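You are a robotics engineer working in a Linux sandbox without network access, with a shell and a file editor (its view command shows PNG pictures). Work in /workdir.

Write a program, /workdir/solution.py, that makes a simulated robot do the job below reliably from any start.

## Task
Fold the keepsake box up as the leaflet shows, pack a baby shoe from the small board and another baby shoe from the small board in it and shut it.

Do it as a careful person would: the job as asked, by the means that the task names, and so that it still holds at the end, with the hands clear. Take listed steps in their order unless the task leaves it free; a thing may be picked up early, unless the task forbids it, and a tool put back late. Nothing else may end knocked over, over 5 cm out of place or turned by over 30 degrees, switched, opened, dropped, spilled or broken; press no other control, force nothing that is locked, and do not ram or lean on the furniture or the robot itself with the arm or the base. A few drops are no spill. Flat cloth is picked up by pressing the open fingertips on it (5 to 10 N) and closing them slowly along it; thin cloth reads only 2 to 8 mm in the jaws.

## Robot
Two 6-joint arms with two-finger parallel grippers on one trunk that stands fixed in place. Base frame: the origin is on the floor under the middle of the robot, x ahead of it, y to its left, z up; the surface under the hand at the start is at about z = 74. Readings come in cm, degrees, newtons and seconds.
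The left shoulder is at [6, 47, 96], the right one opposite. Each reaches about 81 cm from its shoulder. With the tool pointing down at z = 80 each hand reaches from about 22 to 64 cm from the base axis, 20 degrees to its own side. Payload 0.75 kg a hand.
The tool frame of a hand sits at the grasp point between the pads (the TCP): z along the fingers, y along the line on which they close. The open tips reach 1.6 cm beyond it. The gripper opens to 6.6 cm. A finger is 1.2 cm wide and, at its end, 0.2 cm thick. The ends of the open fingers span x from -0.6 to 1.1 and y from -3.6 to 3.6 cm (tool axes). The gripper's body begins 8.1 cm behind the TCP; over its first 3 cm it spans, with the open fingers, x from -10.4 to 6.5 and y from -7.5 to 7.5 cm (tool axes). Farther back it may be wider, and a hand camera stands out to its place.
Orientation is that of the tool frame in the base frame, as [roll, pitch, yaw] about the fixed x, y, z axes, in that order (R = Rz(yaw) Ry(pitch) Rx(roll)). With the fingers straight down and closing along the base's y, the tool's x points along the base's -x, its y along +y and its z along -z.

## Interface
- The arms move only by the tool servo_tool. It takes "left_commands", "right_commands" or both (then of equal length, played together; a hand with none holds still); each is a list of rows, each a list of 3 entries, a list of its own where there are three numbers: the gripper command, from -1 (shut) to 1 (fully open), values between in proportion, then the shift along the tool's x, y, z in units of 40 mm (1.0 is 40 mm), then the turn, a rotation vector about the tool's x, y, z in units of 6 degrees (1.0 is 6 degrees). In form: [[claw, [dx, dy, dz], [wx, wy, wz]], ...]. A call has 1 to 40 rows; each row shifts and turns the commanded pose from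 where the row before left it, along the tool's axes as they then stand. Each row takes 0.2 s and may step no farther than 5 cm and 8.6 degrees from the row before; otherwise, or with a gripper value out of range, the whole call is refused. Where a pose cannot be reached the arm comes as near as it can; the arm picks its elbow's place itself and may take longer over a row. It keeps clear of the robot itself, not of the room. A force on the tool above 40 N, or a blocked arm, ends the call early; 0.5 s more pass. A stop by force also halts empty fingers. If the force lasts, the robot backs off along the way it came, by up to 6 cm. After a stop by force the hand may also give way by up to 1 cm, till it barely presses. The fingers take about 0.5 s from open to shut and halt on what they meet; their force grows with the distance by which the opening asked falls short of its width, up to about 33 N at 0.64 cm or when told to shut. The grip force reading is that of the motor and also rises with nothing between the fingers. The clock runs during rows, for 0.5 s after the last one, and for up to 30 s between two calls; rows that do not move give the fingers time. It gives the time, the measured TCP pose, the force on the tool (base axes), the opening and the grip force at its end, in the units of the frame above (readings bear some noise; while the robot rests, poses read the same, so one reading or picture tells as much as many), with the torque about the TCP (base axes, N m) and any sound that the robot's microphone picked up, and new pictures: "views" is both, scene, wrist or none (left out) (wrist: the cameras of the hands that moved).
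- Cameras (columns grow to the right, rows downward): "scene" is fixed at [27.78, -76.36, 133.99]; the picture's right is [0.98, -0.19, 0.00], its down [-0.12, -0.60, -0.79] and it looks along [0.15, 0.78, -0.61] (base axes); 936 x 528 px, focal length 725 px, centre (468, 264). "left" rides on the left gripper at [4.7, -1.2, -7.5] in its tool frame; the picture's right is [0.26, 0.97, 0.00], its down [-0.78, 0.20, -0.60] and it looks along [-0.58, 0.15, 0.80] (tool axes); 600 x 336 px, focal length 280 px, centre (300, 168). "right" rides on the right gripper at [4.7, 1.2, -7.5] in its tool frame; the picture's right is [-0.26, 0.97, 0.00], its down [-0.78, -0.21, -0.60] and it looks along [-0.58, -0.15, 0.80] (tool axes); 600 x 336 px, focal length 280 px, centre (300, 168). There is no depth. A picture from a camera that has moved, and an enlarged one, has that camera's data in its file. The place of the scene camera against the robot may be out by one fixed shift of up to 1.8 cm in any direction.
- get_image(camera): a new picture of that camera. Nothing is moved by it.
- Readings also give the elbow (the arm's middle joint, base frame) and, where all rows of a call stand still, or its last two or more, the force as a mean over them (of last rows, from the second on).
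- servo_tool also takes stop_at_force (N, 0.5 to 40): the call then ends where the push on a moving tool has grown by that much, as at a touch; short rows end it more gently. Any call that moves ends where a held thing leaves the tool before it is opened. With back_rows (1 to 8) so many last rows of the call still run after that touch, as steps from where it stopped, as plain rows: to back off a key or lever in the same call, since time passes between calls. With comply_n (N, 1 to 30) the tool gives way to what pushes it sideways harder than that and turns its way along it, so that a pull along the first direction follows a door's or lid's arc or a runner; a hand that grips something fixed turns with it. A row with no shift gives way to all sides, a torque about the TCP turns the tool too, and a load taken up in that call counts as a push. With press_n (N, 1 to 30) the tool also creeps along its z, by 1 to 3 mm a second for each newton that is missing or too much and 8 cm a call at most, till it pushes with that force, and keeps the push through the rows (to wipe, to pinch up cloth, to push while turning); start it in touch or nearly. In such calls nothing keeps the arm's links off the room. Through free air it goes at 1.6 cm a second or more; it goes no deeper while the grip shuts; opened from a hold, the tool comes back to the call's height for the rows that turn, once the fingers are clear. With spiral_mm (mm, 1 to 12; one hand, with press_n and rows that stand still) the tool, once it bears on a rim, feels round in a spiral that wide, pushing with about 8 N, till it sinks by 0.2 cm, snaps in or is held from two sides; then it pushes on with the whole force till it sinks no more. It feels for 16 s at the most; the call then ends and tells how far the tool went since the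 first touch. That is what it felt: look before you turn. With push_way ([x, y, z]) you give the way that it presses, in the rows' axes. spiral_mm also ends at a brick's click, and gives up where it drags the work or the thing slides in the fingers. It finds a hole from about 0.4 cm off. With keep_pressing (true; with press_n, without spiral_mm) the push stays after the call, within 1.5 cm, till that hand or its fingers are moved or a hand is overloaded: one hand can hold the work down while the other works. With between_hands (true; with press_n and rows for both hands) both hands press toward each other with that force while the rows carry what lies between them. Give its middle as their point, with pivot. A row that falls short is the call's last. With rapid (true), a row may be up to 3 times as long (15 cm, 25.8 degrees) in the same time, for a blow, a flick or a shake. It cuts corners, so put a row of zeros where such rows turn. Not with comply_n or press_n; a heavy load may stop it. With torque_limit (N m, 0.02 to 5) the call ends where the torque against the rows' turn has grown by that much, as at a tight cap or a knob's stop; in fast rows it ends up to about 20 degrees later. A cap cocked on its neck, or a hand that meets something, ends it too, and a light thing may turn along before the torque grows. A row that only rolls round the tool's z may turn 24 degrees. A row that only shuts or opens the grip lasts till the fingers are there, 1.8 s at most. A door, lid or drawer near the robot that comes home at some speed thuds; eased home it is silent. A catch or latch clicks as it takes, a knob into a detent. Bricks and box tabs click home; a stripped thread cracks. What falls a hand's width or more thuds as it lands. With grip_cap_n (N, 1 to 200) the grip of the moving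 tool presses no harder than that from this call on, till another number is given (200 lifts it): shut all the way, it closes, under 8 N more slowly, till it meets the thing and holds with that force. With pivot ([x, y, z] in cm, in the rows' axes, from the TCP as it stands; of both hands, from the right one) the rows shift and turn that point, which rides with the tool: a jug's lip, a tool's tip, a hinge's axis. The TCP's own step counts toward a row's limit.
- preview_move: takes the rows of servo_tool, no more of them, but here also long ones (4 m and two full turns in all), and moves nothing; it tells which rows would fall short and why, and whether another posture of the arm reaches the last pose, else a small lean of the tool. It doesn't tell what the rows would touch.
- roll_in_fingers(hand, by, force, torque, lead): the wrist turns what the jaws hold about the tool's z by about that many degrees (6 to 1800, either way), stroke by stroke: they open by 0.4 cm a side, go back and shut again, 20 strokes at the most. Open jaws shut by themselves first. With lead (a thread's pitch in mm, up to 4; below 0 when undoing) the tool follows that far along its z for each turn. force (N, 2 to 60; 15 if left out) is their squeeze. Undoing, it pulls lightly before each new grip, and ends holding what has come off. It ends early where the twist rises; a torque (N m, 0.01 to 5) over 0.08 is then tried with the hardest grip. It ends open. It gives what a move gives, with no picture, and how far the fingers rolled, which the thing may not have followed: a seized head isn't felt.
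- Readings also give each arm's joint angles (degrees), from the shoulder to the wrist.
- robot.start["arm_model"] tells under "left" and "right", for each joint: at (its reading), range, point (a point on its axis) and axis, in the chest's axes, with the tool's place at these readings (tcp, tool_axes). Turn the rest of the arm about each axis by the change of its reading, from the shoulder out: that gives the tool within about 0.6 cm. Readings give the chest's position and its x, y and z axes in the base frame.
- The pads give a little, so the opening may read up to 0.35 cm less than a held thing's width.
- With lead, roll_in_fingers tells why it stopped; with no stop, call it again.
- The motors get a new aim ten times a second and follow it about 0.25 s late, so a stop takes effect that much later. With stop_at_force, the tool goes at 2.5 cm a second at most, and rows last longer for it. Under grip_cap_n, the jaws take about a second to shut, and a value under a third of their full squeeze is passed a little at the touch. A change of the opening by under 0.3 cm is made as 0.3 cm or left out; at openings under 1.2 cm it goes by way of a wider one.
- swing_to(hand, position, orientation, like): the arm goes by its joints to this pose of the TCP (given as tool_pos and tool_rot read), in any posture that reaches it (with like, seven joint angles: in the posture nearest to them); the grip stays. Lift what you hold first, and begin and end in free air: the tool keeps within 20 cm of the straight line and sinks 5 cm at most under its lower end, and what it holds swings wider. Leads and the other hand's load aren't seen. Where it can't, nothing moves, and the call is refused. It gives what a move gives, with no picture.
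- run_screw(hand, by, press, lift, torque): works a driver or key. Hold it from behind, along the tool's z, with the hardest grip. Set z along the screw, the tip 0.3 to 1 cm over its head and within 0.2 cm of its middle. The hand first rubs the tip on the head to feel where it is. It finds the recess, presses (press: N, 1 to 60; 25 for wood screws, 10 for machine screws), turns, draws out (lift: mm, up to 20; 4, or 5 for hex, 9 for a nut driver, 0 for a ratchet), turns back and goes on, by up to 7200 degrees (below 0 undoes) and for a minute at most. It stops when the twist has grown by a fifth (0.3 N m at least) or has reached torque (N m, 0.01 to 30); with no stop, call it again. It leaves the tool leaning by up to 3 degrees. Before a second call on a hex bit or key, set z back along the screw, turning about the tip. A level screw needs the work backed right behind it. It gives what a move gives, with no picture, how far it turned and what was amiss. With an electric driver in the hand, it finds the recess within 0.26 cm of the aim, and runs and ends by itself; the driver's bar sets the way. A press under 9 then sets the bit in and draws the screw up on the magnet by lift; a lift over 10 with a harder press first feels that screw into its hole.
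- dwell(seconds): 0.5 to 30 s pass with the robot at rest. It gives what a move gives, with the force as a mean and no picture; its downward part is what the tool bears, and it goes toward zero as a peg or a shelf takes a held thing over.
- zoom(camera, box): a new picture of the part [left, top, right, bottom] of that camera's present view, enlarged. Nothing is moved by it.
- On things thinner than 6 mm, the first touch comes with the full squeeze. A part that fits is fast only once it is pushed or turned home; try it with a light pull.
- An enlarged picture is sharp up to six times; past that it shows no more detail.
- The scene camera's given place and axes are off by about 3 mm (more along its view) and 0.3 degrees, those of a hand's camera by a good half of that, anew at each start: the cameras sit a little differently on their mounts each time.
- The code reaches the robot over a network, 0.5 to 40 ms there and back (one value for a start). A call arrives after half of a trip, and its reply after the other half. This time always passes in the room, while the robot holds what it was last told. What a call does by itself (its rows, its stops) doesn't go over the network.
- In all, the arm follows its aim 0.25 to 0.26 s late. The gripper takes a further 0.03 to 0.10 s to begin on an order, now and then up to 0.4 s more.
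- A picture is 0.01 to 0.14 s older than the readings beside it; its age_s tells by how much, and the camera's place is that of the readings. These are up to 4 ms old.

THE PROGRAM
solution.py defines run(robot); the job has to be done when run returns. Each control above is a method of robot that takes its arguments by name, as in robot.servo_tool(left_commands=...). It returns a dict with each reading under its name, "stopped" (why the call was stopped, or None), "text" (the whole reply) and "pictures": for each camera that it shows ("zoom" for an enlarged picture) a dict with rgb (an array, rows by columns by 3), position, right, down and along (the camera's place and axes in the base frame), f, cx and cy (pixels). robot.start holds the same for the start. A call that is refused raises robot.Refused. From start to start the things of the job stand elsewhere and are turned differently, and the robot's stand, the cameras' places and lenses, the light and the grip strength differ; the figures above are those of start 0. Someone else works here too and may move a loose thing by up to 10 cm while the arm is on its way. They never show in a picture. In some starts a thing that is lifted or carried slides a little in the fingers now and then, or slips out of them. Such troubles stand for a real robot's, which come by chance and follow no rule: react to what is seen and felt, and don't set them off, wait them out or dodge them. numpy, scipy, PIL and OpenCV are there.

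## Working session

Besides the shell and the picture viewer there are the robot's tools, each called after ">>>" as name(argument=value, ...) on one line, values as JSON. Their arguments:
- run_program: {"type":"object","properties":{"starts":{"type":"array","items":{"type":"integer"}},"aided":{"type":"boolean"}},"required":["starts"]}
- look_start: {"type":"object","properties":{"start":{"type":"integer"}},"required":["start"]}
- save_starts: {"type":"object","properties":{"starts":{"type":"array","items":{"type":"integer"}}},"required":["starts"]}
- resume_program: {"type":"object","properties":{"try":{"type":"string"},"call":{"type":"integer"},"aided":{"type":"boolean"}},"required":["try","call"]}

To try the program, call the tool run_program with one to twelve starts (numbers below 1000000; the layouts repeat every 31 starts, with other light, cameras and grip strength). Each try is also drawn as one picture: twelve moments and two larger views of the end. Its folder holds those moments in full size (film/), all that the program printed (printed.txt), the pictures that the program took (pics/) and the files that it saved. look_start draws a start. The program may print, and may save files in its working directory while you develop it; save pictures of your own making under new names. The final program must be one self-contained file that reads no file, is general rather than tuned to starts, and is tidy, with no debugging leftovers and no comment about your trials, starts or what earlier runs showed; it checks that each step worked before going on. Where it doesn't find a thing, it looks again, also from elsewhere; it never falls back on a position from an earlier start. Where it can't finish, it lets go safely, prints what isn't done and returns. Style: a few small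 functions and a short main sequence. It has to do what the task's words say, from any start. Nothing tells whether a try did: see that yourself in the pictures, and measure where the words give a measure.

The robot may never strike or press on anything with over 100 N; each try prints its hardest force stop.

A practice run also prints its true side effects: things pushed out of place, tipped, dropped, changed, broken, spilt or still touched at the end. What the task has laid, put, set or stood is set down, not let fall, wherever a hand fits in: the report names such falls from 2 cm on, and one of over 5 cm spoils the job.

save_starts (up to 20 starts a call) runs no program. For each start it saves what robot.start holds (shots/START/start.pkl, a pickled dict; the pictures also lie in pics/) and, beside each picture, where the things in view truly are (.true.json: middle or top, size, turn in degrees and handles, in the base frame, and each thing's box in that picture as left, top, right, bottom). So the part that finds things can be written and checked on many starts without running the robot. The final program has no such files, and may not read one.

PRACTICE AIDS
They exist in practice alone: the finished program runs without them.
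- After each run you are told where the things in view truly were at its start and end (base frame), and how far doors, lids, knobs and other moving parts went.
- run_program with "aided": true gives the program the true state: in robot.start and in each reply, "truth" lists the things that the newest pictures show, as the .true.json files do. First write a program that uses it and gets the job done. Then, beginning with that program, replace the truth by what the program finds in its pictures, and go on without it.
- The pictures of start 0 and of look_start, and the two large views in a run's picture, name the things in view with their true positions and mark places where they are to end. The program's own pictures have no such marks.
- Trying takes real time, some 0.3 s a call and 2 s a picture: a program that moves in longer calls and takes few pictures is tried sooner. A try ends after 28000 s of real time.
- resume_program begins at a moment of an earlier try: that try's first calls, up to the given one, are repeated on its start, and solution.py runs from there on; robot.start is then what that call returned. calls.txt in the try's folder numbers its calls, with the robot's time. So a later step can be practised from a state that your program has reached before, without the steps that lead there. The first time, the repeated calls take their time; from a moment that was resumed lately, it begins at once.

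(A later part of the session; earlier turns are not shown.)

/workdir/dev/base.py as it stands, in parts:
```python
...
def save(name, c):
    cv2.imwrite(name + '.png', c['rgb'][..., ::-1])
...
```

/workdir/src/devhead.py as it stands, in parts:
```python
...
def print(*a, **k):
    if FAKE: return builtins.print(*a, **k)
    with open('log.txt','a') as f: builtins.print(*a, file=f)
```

```bash
cd /workdir; cat src/model.py src/vision.py src/look.py
```

```text
# ---------------------------------------------------------------- the box
# Flat blank, base in the middle: x leads to the far side wall, y to the front wall.

CARD = 0.3


def mirrored(half):
    return half + [(-x, y) for x, y in half[::-1]]


def blank_panels():
    """Each panel's parent, a point of its crease, the way out from the crease, and its outline."""
    panels = {
        'base': (None, None, None, mirrored([(8.15, 8.15), (8.15, -8.15)])),
        'front': ('base', (0, 8.15), Y, mirrored([(8.28, 13.66), (8.28, 8.15)])),
        'top': ('front', (0, 13.66), Y, mirrored([(7.9, 14.34), (7.9, 13.66)])),
        'inner': ('top', (0, 14.34), Y, mirrored([(7.57, 19.78), (7.9, 14.34)])),
        'back': ('base', (0, -8.15), -Y, mirrored([(8.28, -8.15), (8.28, -13.66)])),
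        'lid': ('back', (0, -13.66), -Y, mirrored([(7.8, -13.66), (7.8, -28.97)])),
        'flap': ('lid', (0, -28.97), -Y, mirrored([(7.4, -28.97), (6.1, -33.5)])),
    }
    wing = [(7.8, -14.2), (9, -14.4), (10.3, -15.7), (11.5, -17.3), (12.45, -19.2), (12.45, -26.3), (7.8, -28.1)]
    ear = [(8.48, 7.8), (8.48, 13.75), (12.4, 13.75), (13.45, 11.9), (13.45, 7.8)]
    for side, s in (('far', 1), ('near', -1)):
        wall = [(8.15, 7.8), (13.65, 7.8), (13.65, -7.8), (8.15, -7.8)]
        panels[f'{side} wall'] = ('base', (s * 8.15, 0), s * X, [(s * x, y) for x, y in wall])
        panels[f'{side} wing'] = ('lid', (s * 7.8, -22.75), s * X, [(s * x, y) for x, y in wing])
        for end, e in (('front', 1), ('back', -1)):
            outline = [(s * x, e * y) for x, y in ear]
            panels[f'{side} {end} ear'] = (f'{side} wall', (s * 11, e * 7.8), e * Y, outline)
    return panels


def rim(outline):
    """Points along the longer sides of an outline, and the way out at each."""
    points, outward = [], []
    for a, b in zip(outline, np.roll(outline, -1, 0)):
        length, out = np.linalg.norm(b - a), unit(np.cross(b - a, UP))
        for s in np.linspace(.4, length - .4, int(length / .6) * (length > 1.5)):
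            points.append(a + (b - a) * s / length)
            outward.append(out * np.sign(out @ (a - outline.mean(0))))
    return np.array(points), np.array(outward)


PANELS = blank_panels()
EARS = [name for name in PANELS if name.endswith(' ear')]
OUTLINES = {name: np.insert(np.array(panel[3], float), 2, 0, axis=1) for name, panel in PANELS.items()}
RIMS = {name: rim(outline) for name, outline in OUTLINES.items()}


def placed(x, y, yaw):
    return pose([x, y, TABLE], rot(yaw * UP))


def crease(name):
    """A point of a panel's crease, the way out from it and the panel's length, in the flat blank."""
    _, point, out, outline = PANELS[name]
    return np.array([*point, CARD / 2]), out, np.max((np.array(outline) - point) @ out[:2])


@lru_cache(500)
def hinge(name, angle):
    point, out, _ = crease(name)
    return about(point, angle * np.cross(out, UP))


class Box:
    """Where the box stands (x, y, yaw) and how far each crease is folded."""

    def __init__(self, place):
        self.place = np.array(place, float)
        self.angles = {name: 0. for name in PANELS if name != 'base'}
        self.locked = set()

    def frame(self, name='base', angle=None):
        """Takes points of a panel from the flat blank to the robot's frame."""
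        if name == 'base':
            return placed(*self.place)
        return self.frame(PANELS[name][0]) @ hinge(name, self.angles[name] if angle is None else angle)

    def frames(self):
        frames = {'base': self.frame()}
        for name, angle in self.angles.items():
            frames[name] = frames[PANELS[name][0]] @ hinge(name, angle)
        return frames


# ---------------------------------------------------------------- seeing

class View:
    """One picture, sorted by colour, with the pose of its camera."""

    def __init__(self, picture, arm=None):
        self.focal, self.centre = picture['f'], np.array([picture['cx'], picture['cy']]) - .5
        axes = np.column_stack([picture['right'], picture['down'], picture['along']])
        self.camera = self.told = pose(picture['position'], Rotation.from_matrix(axes).as_matrix())
        if arm:
            self.arm, self.joints = arm, arm.joints()
            self.camera = self.corrected(arm.offsets, arm.mount)
        red, green, blue = cv2.split(cv2.GaussianBlur(picture['rgb'].astype(np.float32), (0, 0), .7))
        total = red + green + blue + 30
        self.green, yellow = (green - red) / total, (green - blue) / total
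        self.card = self.green > .09
        self.wood = (yellow - self.green > .065) & (yellow > .04) | (total > 690) & (self.green < .02)
        self.pink = (self.green + .6 * yellow < -.035) & (self.green > -.16) & (yellow < .045) & (total > 150)
        self.votes = cv2.resize(self.card - self.wood.astype(np.float32), None, fx=.5, fy=.5, interpolation=cv2.INTER_AREA)

    def corrected(self, offsets, mount):
        """The pose of a hand camera, given the errors of the arm's joints and of the camera's mount."""
        forward = self.arm.chain.forward
        return forward(self.joints + offsets) @ np.linalg.inv(forward(self.joints)) @ self.told @ nudge(mount)

    def pixels(self, points, camera=None):
        camera = self.camera if camera is None else camera
        local = (points - camera[:3, 3]) @ camera[:3, :3]
        return self.focal * local[..., :2] / np.maximum(local[..., 2:], 1) + self.centre

    def on_level(self, pixels, z):
        """Where the rays through some pixels meet the height z."""
        rays = np.insert((pixels - self.centre) / self.focal, 2, 1, axis=-1) @ self.camera[:3, :3].T
        return self.camera[:3, 3] + rays * (z - self.camera[2, 3]) / np.minimum(rays[..., 2:], -.05)

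    def facing(self, F):
        """Lifts points of the flat blank to the face of a panel that is turned to the camera."""
        return CARD * UP * (F[:3, 2] @ (self.camera[:3, 3] - F[:3, 3]) > 0)

    def silhouette(self, frames):
        """The box as it would cover the picture, at half size."""
        mask = np.zeros(self.votes.shape, np.uint8)
        for name, F in frames.items():
            corners = self.pixels(apply(F, OUTLINES[name] + self.facing(F)))
            cv2.fillPoly(mask, [np.round(4 * corners - 2).astype(np.int32)], 1, shift=3)
        return mask

    def across(self, F, points, outward):
        """Pixels of points on a panel's outline, and the way across the outline at each."""
        at = self.pixels(apply(F, points))
        run = self.pixels(apply(F, points + .1 * np.cross(UP, outward))) - at
        normal = run[:, ::-1] * [1, -1] / (np.linalg.norm(run, axis=1, keepdims=True) + 1e-9)
        return at, normal * np.sign(np.sum(normal * (self.pixels(apply(F, points + .1 * outward)) - at), 1, keepdims=True))

    def cut_edge(self, name, F):
        """How plainly the brown cut edge of a panel shows against the card behind it."""
        points, outward = RIMS[name]
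        at, normal = self.across(F, points + CARD / 2 * UP, outward)
        before, on, after = sample(self.green, at + np.array([-3.5, 0, 3.5])[:, None, None] * normal)
        beside = np.minimum(before, after)
        seen = np.sum(outward @ F[:3, :3].T * (self.camera[:3, 3] - apply(F, points)), 1) > 0
        return np.sum(np.clip(beside - on, 0, .1) * (seen & (beside > .09) & (outward @ crease(name)[1] > -.5)))

    def edges(self, frames, reach):
        """Points on the outline of the box that find an edge between card and table within `reach` pixels.

        Gives each one's panel, its place in the blank, the pixel of the edge and the edge's normal.
        """
        mask, steps = self.silhouette(frames), np.arange(-reach - 4, reach + 4.1, .5)
        for name, F in frames.items():
            points, outward = RIMS[name]
            points = points + self.facing(F)
            at, normal = self.across(F, points, outward)
            lines = at[:, None] + steps[:, None] * normal[:, None]
            green, wood = sample(self.green, lines), sample(self.wood, lines)
            fall = np.where((green[:, 2:-14] > .09) & (wood[:, 16:] > .5), green[:, 7:-9] - green[:, 9:-7], 0)
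            best = np.argmax(fall * np.exp(-.5 * (steps[8:-8] / reach) ** 2), 1)
            rows, near = np.arange(len(at)), best[:, None] + np.arange(5, 12)
            weights = np.maximum(green[rows[:, None], near - 1] - green[rows[:, None], near + 1], 1e-6)
            found = at + normal * (np.sum(weights * steps[near], 1) / weights.sum(1))[:, None]
            covered = sample(mask, (at[:, None] + np.array([[3], [6]]) * normal[:, None]) / 2 - .25).sum(1)
            good = (fall[rows, best] > .015) & (covered < .3)
            yield name, points[good], found[good], normal[good]

    def misses(self, edges, frames, camera):
        """Distances in pixels between the edges that were found and the outline of the box."""
        points = np.vstack([apply(frames[name], points) for name, points, _, _ in edges])
        found, normal = (np.vstack([edge[i] for edge in edges]) for i in (2, 3))
        return np.sum((self.pixels(points, camera) - found) * normal, 1)


def sample(image, pixels):
    return map_coordinates(image, [pixels[..., 1], pixels[..., 0]], float, order=1)


def nudge(v):
    return pose(v[:3], rot(v[3:]))


def climb(score, start, steps, rounds):
    """Pattern search for the highest score, with steps that are halved from round to round."""
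    best, top = np.array(start, float), score(start)
    for scale in .5 ** np.arange(rounds):
        moves, improved = np.vstack([np.diag(steps), -np.diag(steps)]) * scale, True
        while improved:
            improved = False
            for move in moves:
                value = score(best + move)
                if value > top:
                    best, top, improved = best + move, value, True
    return best, top


def cover(box, views):
    """How much card, less how much table, the box covers in the pictures."""
    frames = box.frames()
    return sum(view.votes[view.silhouette(frames) > 0].sum() for view in views)


def search(box, views, starts):
    """Move the box to where it best covers the card in the pictures."""
    def score(place):
        box.place = place
        return cover(box, views)
    box.place = max((climb(score, start, [3, 3, 8], 5) for start in starts), key=lambda found: found[1])[0]


def sweep(box, views, name):
    """Turn one crease through its whole range to the angle that the pictures show."""
    expected = box.angles[name]

    def score(angle):
        box.angles[name] = angle
        edge = sum(view.cut_edge(name, box.frame(name)) for view in views)
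        return cover(box, views) + 150 * edge - .4 * abs(angle - expected)
    score(max(np.arange(-40 if name in EARS else 0, 126, 2.), key=score))


def fit(box, views, names=(), slack=(.15, .25), sure=(3, 3, 6), reaches=(10, 6, 4, 3)):
    """Fit the box's place and the named creases to the edges in the pictures, each camera with some slack.

    Gives the edges that were used in each picture.
    """
    start = np.r_[box.place, [box.angles[name] for name in names], np.zeros(6 * len(views))]
    spread = np.r_[sure, [8] * len(names), np.tile(np.repeat(slack, 3), len(views))]
    x, cameras = np.zeros(len(start)), [view.camera for view in views]

    def arrange(x):
        values = start + x * spread
        box.place = values[:3]
        box.angles.update(zip(names, values[3:]))
        for view, camera, error in zip(views, cameras, values[3 + len(names):].reshape(-1, 6)):
            view.camera = camera @ nudge(error)
        return box.frames()

    def misses(x):
        frames = arrange(x)
        return np.concatenate([view.misses(found, frames, view.camera) for view, found in zip(views, edges)])

    for reach in reaches:
        frames = arrange(x)
        edges = [list(view.edges(frames, reach)) for view in views]
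        x = descend(misses, x, max(.6, reach / 4), 3)
    arrange(x)
    return edges


def descend(misses, x, noise, count):
    """Robust Gauss-Newton steps on the misses, for unknowns that are scaled to a spread of one."""
    for _ in range(count):
        r = misses(x)
        J = np.column_stack([misses(x + step) - r for step in 1e-3 * np.eye(len(x))]) / 1e-3
        weighted = J.T / (4 * (noise ** 2 + r ** 2))
        x = x - np.linalg.solve(weighted @ J + np.eye(len(x)), weighted @ r + x)
    return x


def calibrate(box, views):
    """Find the errors of both arms' joints and camera mounts from pictures of the flat blank.

    Gives the misses, in pixels, that remain.
    """
    arms, edges = list(dict.fromkeys(view.arm for view in views)), []
    for view in views:
        seen = Box(box.place)
        search(seen, [view], [box.place])
        edges += fit(seen, [view], slack=(1.5, 4), sure=(.01, .01, .01), reaches=(24, 16, 10, 6, 4, 3))
    start = box.place.copy()

    def misses(x):
        box.place = start + 4 * x[:3]
        for arm, errors in zip(arms, x[3:].reshape(-1, 12)):
            arm.offsets, arm.mount = 2.5 * errors[:6], .17 * errors[6:]
        frames = box.frames()
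        return np.concatenate([view.misses(found, frames, view.corrected(view.arm.offsets, view.arm.mount))
                               for view, found in zip(views, edges)])

    x = np.zeros(3 + 12 * len(arms))
    for noise in (20, 5, 2, 1):
        x = descend(misses, x, noise, 2)
    return misses(x)


# ---------------------------------------------------------------- finding the box

# Poses from which the hands look at the flat blank to calibrate the arms: x, y of the left and of the right
# hand, height over the table, the side of the left camera in degrees from x, and the lean away from it.
SURVEY = [(36, 16, -26, 21, 90, 0), (44, 11, -20, 11, 60, -15), (28, 10, -19, 12, 150, -5),
          (35, 10, -19, 22, 195, 12), (39, 9, -19, 14, 245, -5)]


def hand_views(rig):
    """Pictures from the hands that are not at work."""
    rig.wait(.5)
    return [View(rig.picture(arm.side), arm) for arm in rig.arms if arm.free and not arm.load.any()]


def spot_box(view):
    """The flat blank as the scene camera sees it, or None."""
    rows, columns = np.nonzero(view.card)
    points = view.on_level(np.column_stack([columns, rows]), TABLE)
    points = points[(np.abs(points[:, 0] - 40) < 25) & (np.abs(points[:, 1] + 5) < 45)]
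    if len(points) < 1500:
        return None
    box, middle = Box([0, 0, 0]), np.median(points, 0)
    search(box, [view], [[*(middle + rot(yaw * UP) @ (5 * Y))[:2], yaw] for yaw in range(-60, 61, 30)])
    return box


def survey(rig):
    """Look at the flat blank from all round with both hands."""
    views = []
    for x, *across, height, azimuth, lean in SURVEY:
        for arm, y in zip(rig.arms, across):
            side = rot(arm.sign * azimuth * UP) @ X
            arm.swing(tool([x, y, TABLE + height], leaning(-side, lean, side)), OPEN)
        rig.go()
        views += hand_views(rig)
    return views


def find_box(rig):
    """Find the flat blank, and calibrate the arms on it."""
    view = View(rig.start['pictures']['scene'])
    for _ in range(4):
        box, views = spot_box(view), survey(rig)
        box = box or spot_box(views[0]) or spot_box(views[1])
        if box:
            misses = calibrate(box, views)
            for arm in rig.arms:
                arm.reset()
            note('calibrated', len(misses), np.mean(np.abs(misses) < 2), box.place, *[arm.offsets for arm in rig.arms])
            if len(misses) > 400 and np.mean(np.abs(misses) < 2) > .8:
                return box
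        view = View(rig.picture('scene'))
    raise Failure('the flat box was not found')


def park(arm, box, aside=0):
    """Queue a move to the arm's own side, from where its camera overlooks the box."""
    x, y, _ = box.place
    y = np.clip(y + 24, 14, 30) if arm.side == 'left' else np.clip(y - 33, -40, -26)
    return arm.swing(tool([np.clip(x - 4, 29, 42), y, TABLE + 21] + aside * np.ones(3), frame(-UP, arm.sign * Y)), OPEN)


def look(rig, box, *names):
    """Measure where the box stands and how far its creases are folded; the named ones have just been worked on."""
    views = hand_views(rig)
    search(box, views, [box.place])
    for _ in range(2):
        for name in names:
            sweep(box, views, name)
        search(box, views, [box.place])
        raised = [name for name, angle in box.angles.items() if name not in box.locked
                  and (angle < 30 < box.angles[PANELS[name][0]] if name in EARS else angle > 3)]
        edges = fit(box, views, raised)
        if not names:
            break
    EDGES[:] = views, edges
    if sum(len(points) for found in edges for _, points, _, _ in found) < 60:
        raise Failure('the box is not to be seen')


def confirm(rig, box):
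    """Look at the box, which should be where it was last seen."""
    before = box.frame()
    look(rig, box)
    distance, angle = gap(before, box.frame())
    if distance > 2 or angle > 8:
        raise Failure('the box has been moved')
```

View /workdir/runs/078_start1/film.png

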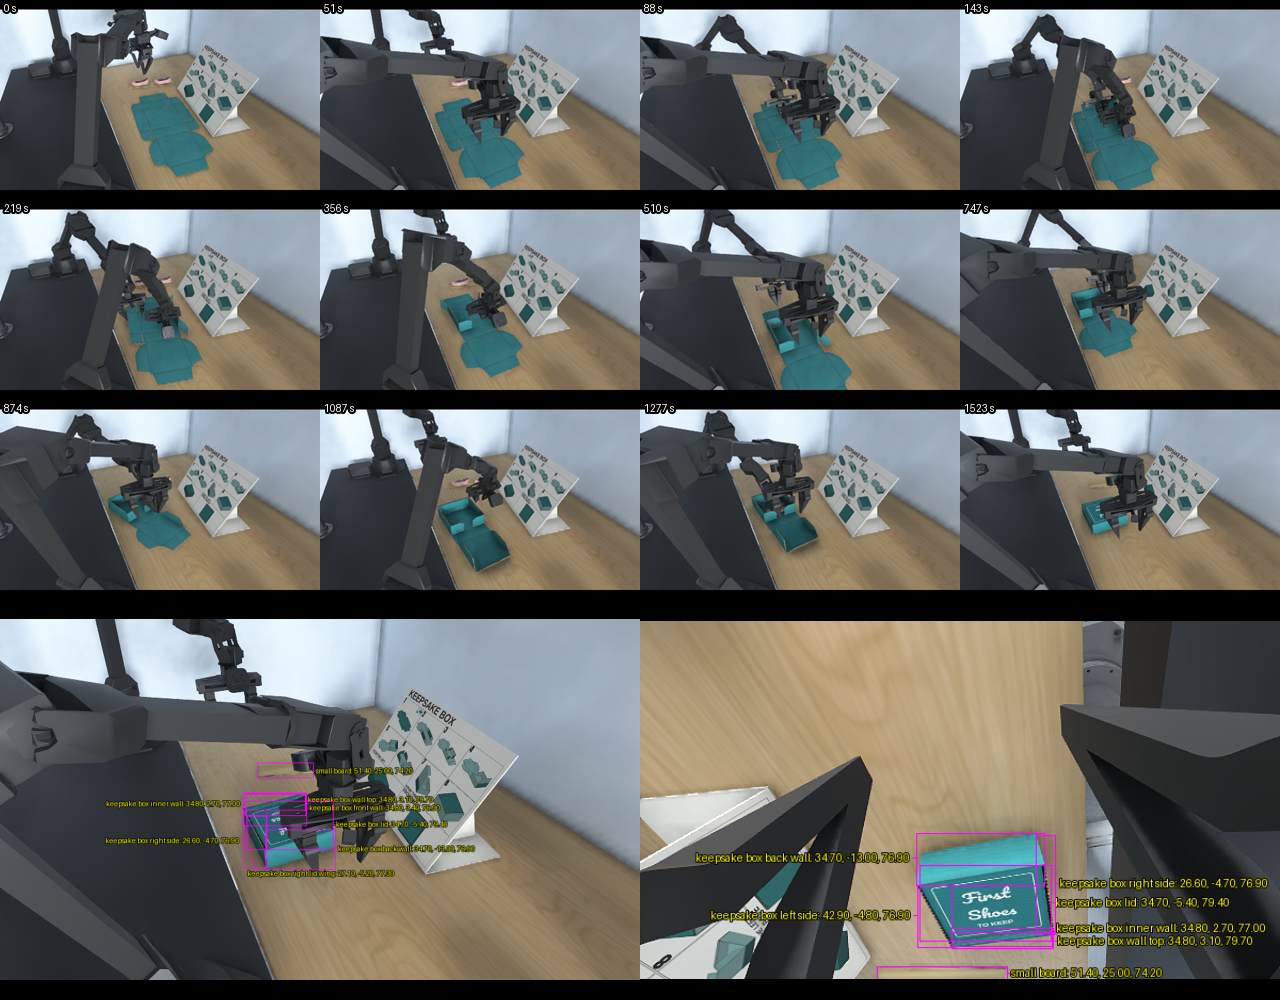

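```bash
cd /workdir; sed -n '/^#48[0-9] /,/^#60[0-9] /p' runs/078_start29/log.txt | cut -c1-260 | head -60; echo; sed -n '1,30p' runs/078_start30/log.txt | cut -c1-260
```

```text
#482 look action [161] [32.6  5.3 21.2] moved [0.1 0.  0.1] err [ 0.4 -0.3 -0.8]
#483 down [-10.1 -23.2   0.4] F[-1.3 -2.5 11.4] w6.59  [32.2, 5.7, 22.0]
#484 push [ -9.2 -23.    0.3] F[-7.4 -1.6 12.4] w6.59  [32.2, 5.7, 22.0]
#503 LOST 2.2 14 24 6 ahead0.14 g1.58 [ -7.6 -22.8   1.3] F[-9.  -6.1  1.4] w6.59 nwg=13 [32.5, 5.9, 24.0]
#503 TROUBLE the finger slipped off the near wing
#510 look stand_back [174, 190] [31.9  6.8 25.3] moved [-0.8  1.5  4. ] err [ 0.5 -0.5 -0.7] near wing:0>-0(2)
#510 carry left 8.15 31.48 [31.9  6.8 25.3] [32.5  5.4 21. ]
#514 look approach [74, 182] [31.7  7.  25.4] moved [-0.1  0.2  0.1] err [ 0.3 -0.3 -0.6]
#522 look stand_back [183, 212] [32.8  5.2 21.7] moved [ 0.3 -0.2  0.7] err [ 0.3 -0.5 -0.3]
#526 look approach [38, 154] [32.9  5.2 21.6] moved [ 0.1 -0.  -0.1] err [ 0.4 -0.5 -0.4]
#529 look action [159] [32.9  5.3 21.8] moved [0.1 0.1 0.2] err [ 0.4 -0.4 -0.2]
#530 down [ -9.9 -22.9   0.4] F[-0.4 -1.1 11. ] w6.57 nwg=2 [32.5, 5.7, 22.0]
#531 push [ -9.  -22.8   0.4] F[-7.5 -2.2 11.6] w6.59 nwg=1 [32.6, 5.7, 22.0]
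#547 LOST 1.4 12 14 11 ahead0.06 g1.53 [ -7.7 -23.1   1.1] F[-6.  -2.7 -3.3] w6.59 nwg=12 [32.8, 5.9, 25.0]
#547 TROUBLE the finger slipped off the near wing
#554 look stand_back [162, 197] [32.4  6.7 25.3] moved [-0.5  1.4  3.5] err [ 0.6 -0.6 -0.7] near wing:-0>9(9)
#554 carry left 8.15 31.48 [32.4  6.7 25.3] [32.5  5.4 21. ]
#558 look approach [62, 194] [32.2  6.9 25.5] moved [-0.2  0.2  0.2] err [ 0.4 -0.4 -0.5]
#566 look stand_back [213, 201] [32.4  5.4 21.2] moved [-0.1 -0.   0.2] err [ 0.3 -0.4 -0.8]
#570 look approach [36, 143] [32.5  5.3 21.2] moved [ 0.1 -0.1 -0. ] err [ 0.4 -0.5 -0.8]
#573 look action [151] [32.6  5.4 21.2] moved [0.1 0.1 0. ] err [ 0.5 -0.4 -0.8]
STOP 575 stopped in row 3 (right hand): the force on the tool passed its limit at 51 N (the readings are from after the stop); the commanded pose is now the me
#575 TROUBLE a move was stopped: stopped in row 3 (right hand): the force on the tool passed its limit at 51 N (the readings are from after the stop); the commanded pose is now the measured one
#582 look stand_back [184, 203] [32.6  5.3 21. ] moved [ 0.  -0.2 -0.2] err [ 0.5 -0.5 -1. ] near wing:2>8(9)
#586 look approach [35, 143] [32.5  5.2 21.2] moved [-0.1 -0.   0.2] err [ 0.4 -0.6 -0.8]
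#589 look action [150] [32.6  5.3 21.2] moved [0.  0.1 0. ] err [ 0.4 -0.3 -0.8]
#592 walked g0.00 [ -9.3 -22.1   1.1] F[-10.5  -9.2  14.6] w6.59 nwg=9 [32.2, 5.6, 22.0]
#614 peak160 lead-0.60 miss-0.04 [ -1.2 -23.7   2.2] F[-2.2 -0.1  1.5] w6.59 nwg=158 [32.2, 5.6, 22.0]
#620 look stand_back [165, 222] [32.9  5.3 20.6] moved [ 0.5  0.  -0.7] err [ 0.8 -0.4 -1.4] near wing:96>103(93)
#620 carry left 8.15 33.79 [32.9  5.3 20.6] [32.   6.5  8. ]
#624 look approach [71, 217] [32.5  5.3 21.2] moved [-0.4  0.   0.6] err [ 0.4 -0.4 -0.8]
#631 look stand_back [169, 187] [31.8  6.1  8.9] moved [-0.2 -0.4  0.9] err [ 0.3 -0.5 -0.1]
#635 look approach [28, 159] [31.8  6.2  8.7] moved [ 0.1  0.1 -0.2] err [ 0.3 -0.4 -0.3]
#638 look action [168] [32.   6.3  8.8] moved [0.2 0.  0.1] err [ 0.5 -0.2 -0.2]
#639 down [  0.1 -31.2   0.4] F[-1.7 -0.7 14.6] w6.57  [31.5, 6.5, 9.0]
#640 push [  0.2 -30.2   0.4] F[ 2.3 -7.1 16.5] w6.59  [31.5, 6.5, 9.0]
#660 walked g0.43 [ -0.6 -29.9   1.3] F[-1.6 -7.3 -0.1] w6.59 flap=12 [31.6, 6.6, 9.0]
#675 peak95 lead-0.40 miss0.01 [ -0.5 -27.    4.7] F[ 1.4 -0.6  0.8] w3.95 flap=93 [31.6, 6.6, 9.0]
#681 look stand_back [186, 188] [31.9  6.2  8.8] moved [-0.1 -0.3  0. ] err [ 0.3 -0.4 -0.2] flap:53>55(54)
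#681 STAGE edges
#685 look stand_back [187, 201] [32.   6.2  8.7] moved [ 0.1  0.  -0.1] err [ 0.4 -0.4 -0.3] far back ear:92>90(89) near back ear:88>92(91)
#685 carry left 8.15 49.99 [32.   6.2  8.7] [33.1 -5.2  4.3]
#689 look approach [66, 200] [31.9  6.3  8.8] moved [-0.1  0.1  0.1] err [ 0.3 -0.3 -0.2]
#696 look stand_back [167, 231] [33.1 -5.3  4.3] moved [ 0.  -0.1 -0. ] err [ 0.1 -0.5 -0.7]
#696 carry right 8.15 40.26 [33.1 -5.3  4.3] [ 34.2 -16.6   0. ]
#700 look approach [201, 42] [33.1 -5.4  4.3] moved [-0.  -0.1 -0. ] err [ 0.1 -0.6 -0.7]
#707 look stand_back [176, 196] [ 33.9 -16.4   0.3] moved [-0.3  0.2  0.3] err [-0.1 -0.6 -0.7]
#711 look approach [36, 186] [ 34.  -16.3  -0.1] moved [ 0.2  0.1 -0.5] err [ 0.  -0.5 -1.1]
#714 look action [188] [ 33.9 -15.8   0.2] moved [-0.1  0.5  0.3] err [-0.1 -0.2 -0.8] !top:81(87) !inner:99(92)
#715 around [ 3.8 -8.9  3.3] F[0.4 0.2 1. ] w6.55 fbe=89 fw=90 [34.0, -15.6, 1.0]
#716 clamp [ 3.8 -7.8  3.3] F[-0.8 -1.5  1.2] w0.19 tilt=1 fbe=89 fw=90 [33.9, -15.6, 0.0]
#718 peak154 [ 6.2 -3.8  3.2] F[-1.1 -0.2  1.7] w0.19 fbe=152 fw=89 [33.9, -15.5, 0.0]
#719 open [ 3.8 -7.7  3.3] F[ 2.   2.5 -1.3] w3.99 fbe=91 fw=90 [33.9, -15.5, 0.0]
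#725 look stand_back [160, 215] [ 33.8 -16.3  -0.2] moved [-0.1 -0.5 -0.4] err [-0.1 -0.8 -0.2] far back ear:92>96(91) !top:81(90) !inner:99(89)
#725 carry right 8.15 39.81 [ 33.8 -16.3  -0.2] [33.4 -5.6  2.9]
#729 look approach [188, 66] [ 33.8 -16.4  -0.4] moved [-0.  -0.1 -0.2] err [-0.1 -0.9 -0.4] !top:81(90) !inner:99(89)
#736 look stand_back [183, 230] [33.5 -5.6  2.8] moved [ 0.1  0.  -0.1] err [ 0.1 -0.5 -1.2] !top:81(90) !inner:99(89)
#736 carry left 8.15 51.88 [33.5 -5.6  2.8] [33.  5.  6.]
#740 look approach [69, 196] [33.6 -5.4  2.7] moved [ 0.1  0.2 -0.1] err [ 0.2 -0.3 -1.3] !top:81(90) !inner:99(89)
#747 look stand_back [175, 224] [33.2  4.8  6. ] moved [ 0.2 -0.2 -0. ] err [ 0.3 -0.5 -1. ] !top:81(90) !inner:99(89)

#20 calibrated 884 0.99 [ 34.   -1.3 -37.7] [ 0.4 -0.2 -0.   0.1 -0.6  2.1] [-1.6 -0.4  0.2  3.2  1.5  0.4]
#20 FORCE ['']
#24 look stand_back [141, 187] [ 33.9  -1.4 -37.7] moved [-0.1 -0.1 -0. ] err [-0.3 -0.2 -0.7]
#28 look approach [35, 189] [ 33.9  -1.4 -37.8] moved [ 0.1  0.  -0.1] err [-0.3 -0.2 -0.8]
#32 drag [-0.5 -0.6 -0. ] [ 0.3 -0.2  0. ] [2.9 0.1 2.7] [-1.   1.3  3.3] [34.3, -1.8, -33.0]
#33 drag [-1.1 -0.9  0. ] [ 0.8 -0.7  0. ] [ 0.3  7.  12.6] [-6.8  1.5 16.2] [34.6, -2.8, -28.0]
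#34 drag [-1.1 -0.5 -0. ] [-0.  -0.1  0. ] [ 4.   6.8 13.5] [-7.2  1.4 14.8] [35.1, -4.8, -20.0]
#35 drag [-1.3 -0.3  0. ] [ 0.1 -0.1  0. ] [ 4.3  7.3 13.9] [-8.8 -0.2 18.3] [35.5, -6.2, -14.0]
#36 drag [-1.3 -0.2 -0. ] [ 0.1 -0.1  0. ] [ 4.5  8.5 14.9] [-9.6  0.2 20.5] [35.7, -7.6, -7.0]
#37 drag [-1.3 -0.2 -0. ] [ 0.  -0.1  0. ] [ 3.5  8.9 15.2] [-7.   1.1 18.8] [35.7, -7.6, -7.0]
#38 drag [-1.3 -0.2 -0. ] [-0.  -0.1  0. ] [ 4.   7.1 13.7] [-5.1  2.8 17.2] [35.7, -7.7, -7.0]
#39 drag [-1.   0.2 -0. ] [-0.2  0.1  0. ] [ 3.5  7.2 13.3] [0.1 3.3 7.9] [35.6, -8.0, -6.0]
#40 drag [-0.8  0.2 -0. ] [-0.2  0.2 -0. ] [5.9 0.8 8.5] [-0.5  2.6  6.5] [35.5, -8.1, -5.0]
#44 look stand_back [188, 208] [35.2 -8.3 -5.9] moved [ 0.2  0.7 -5.9] err [-0.3 -0.2 -0.9]
#48 look approach [28, 210] [35.4 -8.3 -6. ] moved [ 0.1  0.1 -0.1] err [-0.1 -0.2 -1. ]
#52 drag [-1.  -0.8 -0. ] [ 1.3 -0.6  0. ] [ 6.3 -2.2  4.5] [-12.7  -2.8  23.9] [35.5, -8.1, -4.0]
STOP 53 stopped in row 4 (right hand): the force on the tool passed its limit at 40 N (the readings are from after the stop); the commanded pose is now the me
#53 TROUBLE a move was stopped: stopped in row 4 (right hand): the force on the tool passed its limit at 40 N (the readings are from after the stop); the commanded pose is now the measured one
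#59 look stand_back [188, 213] [35.7 -9.1 -1.9] moved [ 0.7 -0.1 -1.9] err [-0.2 -0.3 -0.9] far wall:0>0(0)
#63 look approach [52, 210] [35.7 -9.  -2. ] moved [ 0.1  0.1 -0. ] err [-0.2 -0.2 -1. ]
#66 look action [203] [35.9 -9.1 -2.1] moved [ 0.1 -0.1 -0.1] err [-0.  -0.2 -1.1]
#67 down [11.1 -2.8  0.5] F[-3.2 -3.1 15.3] w6.48  [35.9, -8.9, -1.0]
#68 push [10.7 -2.8  0.4] F[ 8.7  0.  14.4] w6.6  [35.9, -8.9, -1.0]
#88 walked g0.73 [ 9.7 -2.5  1.3] F[12.4  1.2 -2.6] w6.6 fw=9 [35.5, -9.0, -3.0]
#110 peak153 lead-1.05 miss0.34 [ 0.6 -4.1  3. ] F[3.6 1.1 2.3] w6.6 fw=153 [35.3, -9.0, -3.0]
#116 look stand_back [189, 219] [35.1 -9.3 -4.2] moved [-0.3 -0.2 -2.1] err [-0.2 -0.3 -1.2] far wall:91>91(90)
#116 carry right 8.15 40.85 [35.1 -9.3 -4.2] [ 40.5  -8.2 -12. ]
#120 look approach [179, 97] [35.1 -9.3 -4.3] moved [ 0.1  0.  -0.1] err [-0.2 -0.3 -1.3]
#127 look stand_back [213, 194] [ 40.2  -8.5 -11.5] moved [-0.3 -0.3  0.5] err [-0.3 -0.3 -0.5]
#131 look approach [193, 47] [ 40.3  -8.4 -11.3] moved [0.1 0.1 0.2] err [-0.2 -0.2 -0.3]
```

```bash
cd /workdir; for d in runs/078*; do echo "== $d $(grep ' shut ' $d/log.txt | grep -v STAGE | tail -1 | cut -c1-200)"; grep -E "^#[0-9]+ shoes" $d/log.txt | tail -1 | cut -c1-220; grep -E "pushing" $d/log.txt | sed 's/.*lag\([0-9.]*\).*/\1/' | tr '\n' ' '; echo; done; find . -iname '*leaf*' | head
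```

```text
== runs/078_start1 #852 shut  flap=86 lid=94 nw=90 nwg=92 back=88 nbe=90 [34.7, -4.7, 0.0]
#769 shoes [33.5  7.5] 5 | true [(33.5, 2.2, 76.1, 5.0, 0), (33.0, 7.8, 76.1, 4.0, 0)]
0.18 0.28 0.38 0.52 0.66 0.71 0.69 0.59 
== runs/078_start2 #799 shut  flap=86 lid=94 nw=90 nwg=92 back=88 nbe=90 fwg=98 [35.2, -4.6, 0.0]
#716 shoes [31.5 10.4] 10 | true [(32.1, 4.5, 76.1, 10.0, 0), (31.4, 10.9, 76.1, 10.0, 0)]
0.23 0.41 0.48 0.74 0.62 0.78 0.77 0.63 
== runs/078_start22 #820 shut  flap=86 lid=94 nw=90 nwg=92 back=88 nbe=90 [35.2, -5.2, 0.0]
#737 shoes [33.7  7.4] 5 | true [(33.9, 1.9, 76.1, 7.0, 0), (34.0, 7.4, 76.1, 6.0, 0)]
0.25 0.33 0.45 0.57 0.58 0.63 0.51 0.41 
== runs/078_start24 #795 shut  flap=86 lid=94 nw=90 nwg=92 back=88 [34.7, -4.9, -1.0]
#712 shoes [33.3  8.1] 6 | true [(33.7, 2.1, 76.1, 5.0, 0), (33.1, 7.9, 76.1, 5.0, 0)]
0.18 0.35 0.47 0.37 0.48 0.56 0.63 0.46 
== runs/078_start25 #841 shut  flap=86 lid=94 nw=90 nwg=91 back=88 nbe=90 [35.7, -5.0, 0.0]
#758 shoes [33.3  7.3] 5 | true [(34.4, 2.0, 76.1, 7.0, 0), (34.0, 7.5, 76.1, 8.0, 0)]
0.18 0.30 0.39 0.48 0.51 0.65 0.62 0.48 
== runs/078_start26 #862 shut  flap=86 lid=94 nw=90 nwg=90 back=88 nbe=90 [35.5, -4.7, 0.0]
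#779 shoes [33.4  7.1] 3 | true [(34.2, 1.8, 76.1, 9.0, 0), (33.9, 7.5, 76.1, 6.0, 0)]
0.16 0.27 0.38 0.36 0.35 0.40 0.43 0.37 
== runs/078_start27 #834 shut  flap=86 lid=94 nw=90 nwg=93 back=88 nbe=90 fbe=90 fwg=98 [35.4, -4.6, -2.0]
#751 shoes [33.2  7.4] 6 | true [(33.7, 1.7, 76.1, 7.0, 0), (33.4, 7.4, 76.1, 6.0, 0)]
0.07 0.19 0.28 0.34 0.48 0.64 0.46 0.46 
== runs/078_start28 #869 shut  flap=86 lid=94 nw=90 nwg=92 back=88 nbe=90 [34.7, -3.7, 1.0]
#786 shoes [33.4  7.8] 6 | true [(33.3, 3.0, 76.1, 7.0, 0), (33.0, 8.5, 76.1, 7.0, 0)]
0.17 0.24 0.18 0.27 0.41 0.42 0.20 0.07 
== runs/078_start29 #888 shut  flap=85 lid=94 nw=90 nwg=92 back=88 [34.8, -4.4, 0.0]
#805 shoes [33.8  7.7] 3 | true [(34.1, 2.5, 76.1, 8.0, 0), (33.9, 8.2, 76.1, 6.0, 0)]
0.23 0.34 0.46 0.48 0.54 0.52 0.53 0.35 
== runs/078_start30 #744 shut  flap=85 lid=95 nw=90 nwg=91 back=88 nbe=90 [35.3, -3.9, 0.0]
#661 shoes [32.4  8.7] 6 | true [(33.0, 3.5, 76.1, 10.0, 0), (32.7, 9.0, 76.1, 10.0, 0)]
0.06 0.19 0.34 0.44 0.43 0.67 0.54 0.37 
== runs/078_start4 #856 shut  flap=86 lid=94 nw=90 nwg=92 back=88 nbe=90 [35.1, -4.8, 0.0]
#773 shoes [33.1  6.9] 5 | true [(33.9, 1.2, 76.1, 7.0, 0), (33.3, 6.9, 76.1, 5.0, 0)]
0.22 0.16 0.22 0.41 0.57 0.57 0.56 0.58 
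== runs/078_start9 #851 shut  flap=86 lid=94 nw=91 nwg=94 back=88 nbe=90 fwg=98 fw=90 [35.0, -4.0, 1.0]
#768 shoes [33.8  7.2] 5 | true [(34.6, 1.8, 76.1, 10.0, 0), (34.0, 7.6, 76.1, 8.0, 0)]
0.32 0.47 0.39 0.50 0.56 0.61 0.64 0.58 
```

```bash
cd /workdir; sed -n '/^#66[0-9] /,/^#770 /p' runs/078_start1/log.txt | cut -c1-240 | head -70
```

```text
#662 look stand_back [146, 212] [33.8 -0.7  4.4] moved [ 0.4 -0.1  0. ] err [ 0.6  0.  -0.6] !near back ear:96(90)
#662 carry left 8.15 44.66 [33.8 -0.7  4.4] [33.  5.  6.]
#666 look approach [53, 230] [33.7 -0.7  4.5] moved [-0.1  0.   0.1] err [ 0.5  0.  -0.5] !near back ear:96(90)
#673 look stand_back [138, 186] [33.4  5.   5.9] moved [ 0.4 -0.  -0.1] err [ 0.7 -0.1 -0.1] !near back ear:96(90)
#676 shoes [44.7 26.9] -10 | true [(44.6, 27.0, 76.2, -12.0, 0), (58.1, 23.3, 76.2, -17.0, 0)]
#679 shoes [58.1 23.2] -17 | [45.1 26.7] -13 | true [(44.6, 27.0, 76.2, -12.0, 0), (58.1, 23.3, 76.2, -17.0, 0)]
#682 shoes [45.1 26.7] -13 | true [(44.6, 27.0, 76.2, -12.0, 0), (58.1, 23.3, 76.2, -17.0, 0)]
#684 floor [13.9 20.5  0.3] F[0.4 1.3 9.2] w5.44  [32.7, 5.1, 6.0]
#685 around [13.9 20.4  0.7] F[ 0.  -0.2 -1.9] w5.45  [32.7, 5.1, 6.0]
#686 grip [14.1 20.3  0.9] F[ 0.  -0.1 -0.4] w3.74  [32.7, 5.1, 6.0]
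#686 [ 0.2 -0.1  0.1] 22.4
STOP 687 stopped in row 6 (left hand): the held thing left the tool; the commanded pose is now the measured one
#688 TROUBLE the shoe is not in the jaws
#692 look stand_back [147, 195] [33.3  5.   5.9] moved [-0.   0.  -0.1] err [ 0.6 -0.1 -0.1] !near back ear:96(90)
#695 shoes [57.6 22.6] -12 | true [(43.5, 27.4, 76.2, -11.0, 0), (58.1, 23.3, 76.2, -17.0, 0)]
#698 shoes [58.2 23.2] -16 | true [(43.5, 27.4, 76.2, -11.0, 0), (58.1, 23.3, 76.2, -17.0, 0)]
#701 shoes [58.2 23.2] -18 | true [(43.5, 27.4, 76.2, -11.0, 0), (58.1, 23.3, 76.2, -17.0, 0)]
#703 floor [27.  15.4  0.4] F[ 1.7 -1.3  7.6] w5.48  [32.7, 5.1, 6.0]
#704 around [26.9 15.5  0.9] F[ 0.7  0.1 -1.4] w5.48  [32.7, 5.1, 6.0]
#705 grip [27.1 15.4  1.3] F[ 0.  -0.2 -0.9] w3.74  [32.7, 5.1, 6.0]
#705 [ 0.6 -0.1  0.3] 22.3
#706 carried [26.8 15.6  8.3] F[ 0.8 -0.7 -1.5] w3.74  [32.7, 5.1, 6.0]
#706 [ 0.2  0.1 -0.1] [(57.8, 23.6, 83.3, -18.0, 0), (43.5, 27.4, 76.2, -11.0, 0)]
#707 carried [ 0.2 -3.4  8.1] F[-0.7  3.   0.2] w3.74  [32.7, 5.1, 6.0]
#707 [ 0.2  0.2 -0.3] [(33.4, 1.7, 82.9, 5.0, 0), (43.5, 27.4, 76.2, -11.0, 0)]
#709 look put_shoe [176] [33.3  5.1  5.9] moved [-0.   0.1  0. ] err [ 0.6  0.  -0.1] !near back ear:96(90)
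#710 carried [ 0.2 -3.4  7.7] F[ 0.1 -0.2  0.1] w3.74  [32.7, 5.1, 6.0]
#710 [ 0.2  0.2 -0.4] [(33.3, 1.9, 82.6, 5.0, 0), (43.5, 27.4, 76.2, -11.0, 0)]
#711 carried [ 0.2 -3.2  1.5] F[-0.2  1.1  0.3] w3.74  [32.7, 5.1, 6.0]
#711 [ 0.2  0.4 -0.6] [(33.3, 2.1, 76.4, 6.0, 1), (43.5, 27.4, 76.2, -11.0, 0)]
#712 carried [ 0.4 -3.3  1.2] F[-4.2  6.8 13.4] w3.74  [32.8, 4.9, 6.0]
#712 [0.3 0.3 0.4] [(33.4, 2.0, 76.1, 5.0, 0), (43.5, 27.4, 76.2, -11.0, 0)]
#713 open [ 0.3 -3.3  0.4] F[-0.4  1.1  4.7] w5.03  [32.9, 4.9, 6.0]
#718 look stand_back [143, 219] [33.6  4.7  5.7] moved [ 0.2 -0.4 -0.2] err [ 0.7 -0.1 -0.3] !near back ear:96(88)
#721 shoes [40.8 27.5] 58 | [33.9  1.8] 5 | true [(33.5, 2.0, 76.1, 5.0, 0), (43.5, 27.4, 76.2, -11.0, 0)]
#724 shoes [43.7 27.3] -8 | true [(33.5, 2.0, 76.1, 5.0, 0), (43.5, 27.4, 76.2, -11.0, 0)]
#727 shoes [44.  27.2] -11 | true [(33.5, 2.0, 76.1, 5.0, 0), (43.5, 27.4, 76.2, -11.0, 0)]
#730 shoes [44.1 27.2] -11 | true [(33.5, 2.0, 76.1, 5.0, 0), (43.5, 27.4, 76.2, -11.0, 0)]
#732 floor [12.7 21.2  0.3] F[-1.2  1.5  8.8] w5.5  [32.9, 4.8, 6.0]
#733 around [13.  21.   0.8] F[ 1.4 -0.4 -1.7] w5.42  [32.9, 4.8, 6.0]
#734 grip [13.  21.   0.9] F[-0.9 -0.4 -0.3] w3.7  [32.9, 4.8, 6.0]
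#734 [ 0.3 -0.3  0. ] 22.8
STOP 735 stopped in row 6 (left hand): the held thing left the tool; the commanded pose is now the measured one
#736 TROUBLE the shoe is not in the jaws
#740 look stand_back [147, 195] [33.6  4.8  5.8] moved [-0.   0.1  0. ] err [ 0.7 -0.  -0.2] !near back ear:96(88)
#743 shoes [46.3 27.1] 37 | true [(33.5, 2.0, 76.1, 5.0, 0), (41.9, 27.9, 76.2, -4.0, 0)]
#746 shoes [42.7 27.6] 0 | true [(33.5, 2.0, 76.1, 5.0, 0), (41.9, 27.9, 76.2, -4.0, 0)]
#749 shoes [42.4 27.7] -4 | true [(33.5, 2.0, 76.1, 5.0, 0), (41.9, 27.9, 76.2, -4.0, 0)]
#751 floor [11.2 22.   0.3] F[0.8 0.9 8.4] w5.46  [32.9, 4.8, 6.0]
#752 around [11.3 21.9  0.9] F[ 0.  -0.4 -2.2] w5.47  [32.9, 4.8, 6.0]
#753 grip [11.4 21.8  1. ] F[ 1.1  0.1 -0.3] w3.73  [32.9, 4.8, 6.0]
#753 [ 0.2 -0.1  0.2] 23.1
#754 carried [11.1 21.8  8.3] F[-0.1  0.  -2.2] w3.73  [32.9, 4.8, 6.0]
#754 [-0.  -0.1 -0.1] [(33.5, 2.0, 76.1, 5.0, 0), (41.7, 27.9, 83.5, -4.0, 0)]
#755 carried [-0.   2.2  7.9] F[-1.8  3.   0. ] w3.73  [32.9, 4.8, 6.0]
#755 [-0.   0.2 -0.4] [(33.5, 2.0, 76.1, 5.0, 0), (32.7, 7.1, 83.1, 4.0, 1)]
#757 look put_shoe [186] [33.6  4.9  5.7] moved [ 0.1  0.2 -0.1] err [ 0.7  0.1 -0.3] !near back ear:96(88)
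#758 carried [0.1 2.4 7.5] F[ 0.4 -0.4  0.6] w3.73  [32.9, 4.8, 6.0]
#758 [ 0.1  0.4 -0.4] [(33.5, 2.0, 76.1, 5.0, 0), (32.8, 7.5, 82.7, 5.0, 1)]
#759 carried [0.3 2.4 1.6] F[ 0.4 -1.   0.9] w3.73  [32.9, 4.8, 6.0]
#759 [ 0.3  0.4 -0.3] [(33.5, 2.0, 76.1, 5.0, 0), (33.0, 7.5, 76.8, 5.0, 1)]
#760 carried [0.3 2.4 0.9] F[-4.4  4.7 10.7] w3.73  [32.9, 4.8, 6.0]
#760 [0.3 0.5 0.2] [(33.5, 2.0, 76.1, 5.0, 0), (33.0, 7.6, 76.1, 5.0, 1)]
#761 open [0.3 2.5 0.3] F[-0.1 -0.4  1.7] w5.02  [32.9, 4.9, 6.0]
#766 look stand_back [138, 198] [33.6  5.   5.5] moved [-0.   0.  -0.2] err [ 0.7 -0.  -0.5] !near back ear:96(88)
#769 shoes [33.5  7.5] 5 | true [(33.5, 2.2, 76.1, 5.0, 0), (33.0, 7.8, 76.1, 4.0, 0)]
#769 STAGE shoes
#773 look stand_back [150, 220] [33.6  5.   5.5] moved [-0.  0.  0.] err [ 0.7 -0.  -0.5] !near back ear:96(88)
#773 carry left 8.15 45.04 [33.6  5.   5.5] [34.3 -0.   2.7]
#777 look approach [32, 210] [33.4  5.1  5.7] moved [-0.2  0.1  0.2] err [ 0.5  0.1 -0.3] !near back ear:96(88)
```

```bash
cd /workdir; ls runs | head -8; ls runs/001*/ runs/001*/pics | head -40; du -sh runs tmp; df -h /workdir | tail -1
```

```text
003_start0
004_start0
005_start0
006_start0
006_start4
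007_start0
008_start0
009_start0
3.3G	runs
22M	tmp
/dev/vda        252G  4.8G   77G   6% /ls: cannot access 'runs/001*/': No such file or directory
ls: cannot access 'runs/001*/pics': No such file or directory
```

```bash
cd /workdir; ls runs/003*/ runs/003*/pics | head -30; ls pics tmp | head -60; find runs -name '*zoom*png' | head
```

```text
runs/003_start0/:
calls.txt
film
film.png
pics
printed.txt
solution.py
z_a.png
z_b.png
z_c.png
z_d.png
z_e.png
z_f.png
z_g.png
z_h.png
z_i.png

runs/003_start0/pics:
000_left.json
000_left.png
000_right.json
000_right.png
000_scene.json
000_scene.png
001_zoom.json
001_zoom.png
002_zoom.json
002_zoom.png
003_zoom.json
003_zoom.png
pics:

tmp:
a.png
b.png
c1.py
c2.py
cond.py
edge.py
edge2.py
f.py
f1.py
fr.py
geo.py
k.py
lf.py
m0.png
m1.py
m12.png
m16.png
m4.png
m8.png
ov.py
q1.py
r.py
r1.py
r2.py
rect.py
resume.txt
s1.py
s2.py
s3.py
sh.py
slot.py
smoke
steps_bak.py
tab.py
top.py
v1.py
runs/015_start0/pics/033_zoom.png
runs/015_start0/pics/034_zoom.png
runs/072_start9/pics/300_zoom.png
runs/017_start0/pics/022_zoom.png
runs/017_start0/pics/046_zoom.png
runs/017_start0/pics/024_zoom.png
runs/019_start0/pics/009_zoom.png
runs/019_start0/pics/006_zoom.png
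runs/019_start0/pics/002_zoom.png
runs/003_start0/pics/004_zoom.png
```

```bash
cd /workdir; python3 -c "
from PIL import Image
import glob
fs=sorted(glob.glob('runs/003_start0/z_*.png'))
ims=[Image.open(f) for f in fs]
print([i.size for i in ims])
W=640;H=362
o=Image.new('RGB',(W*3,H*3))
for k,i in enumerate(ims): o.paste(i.resize((W,H)),((k%3)*W,(k//3)*H))
o.save('tmp/a.png')"
```

```text
[(936, 528), (936, 528), (936, 528), (936, 528), (936, 528), (936, 528), (936, 528), (936, 528), (936, 528)]
```

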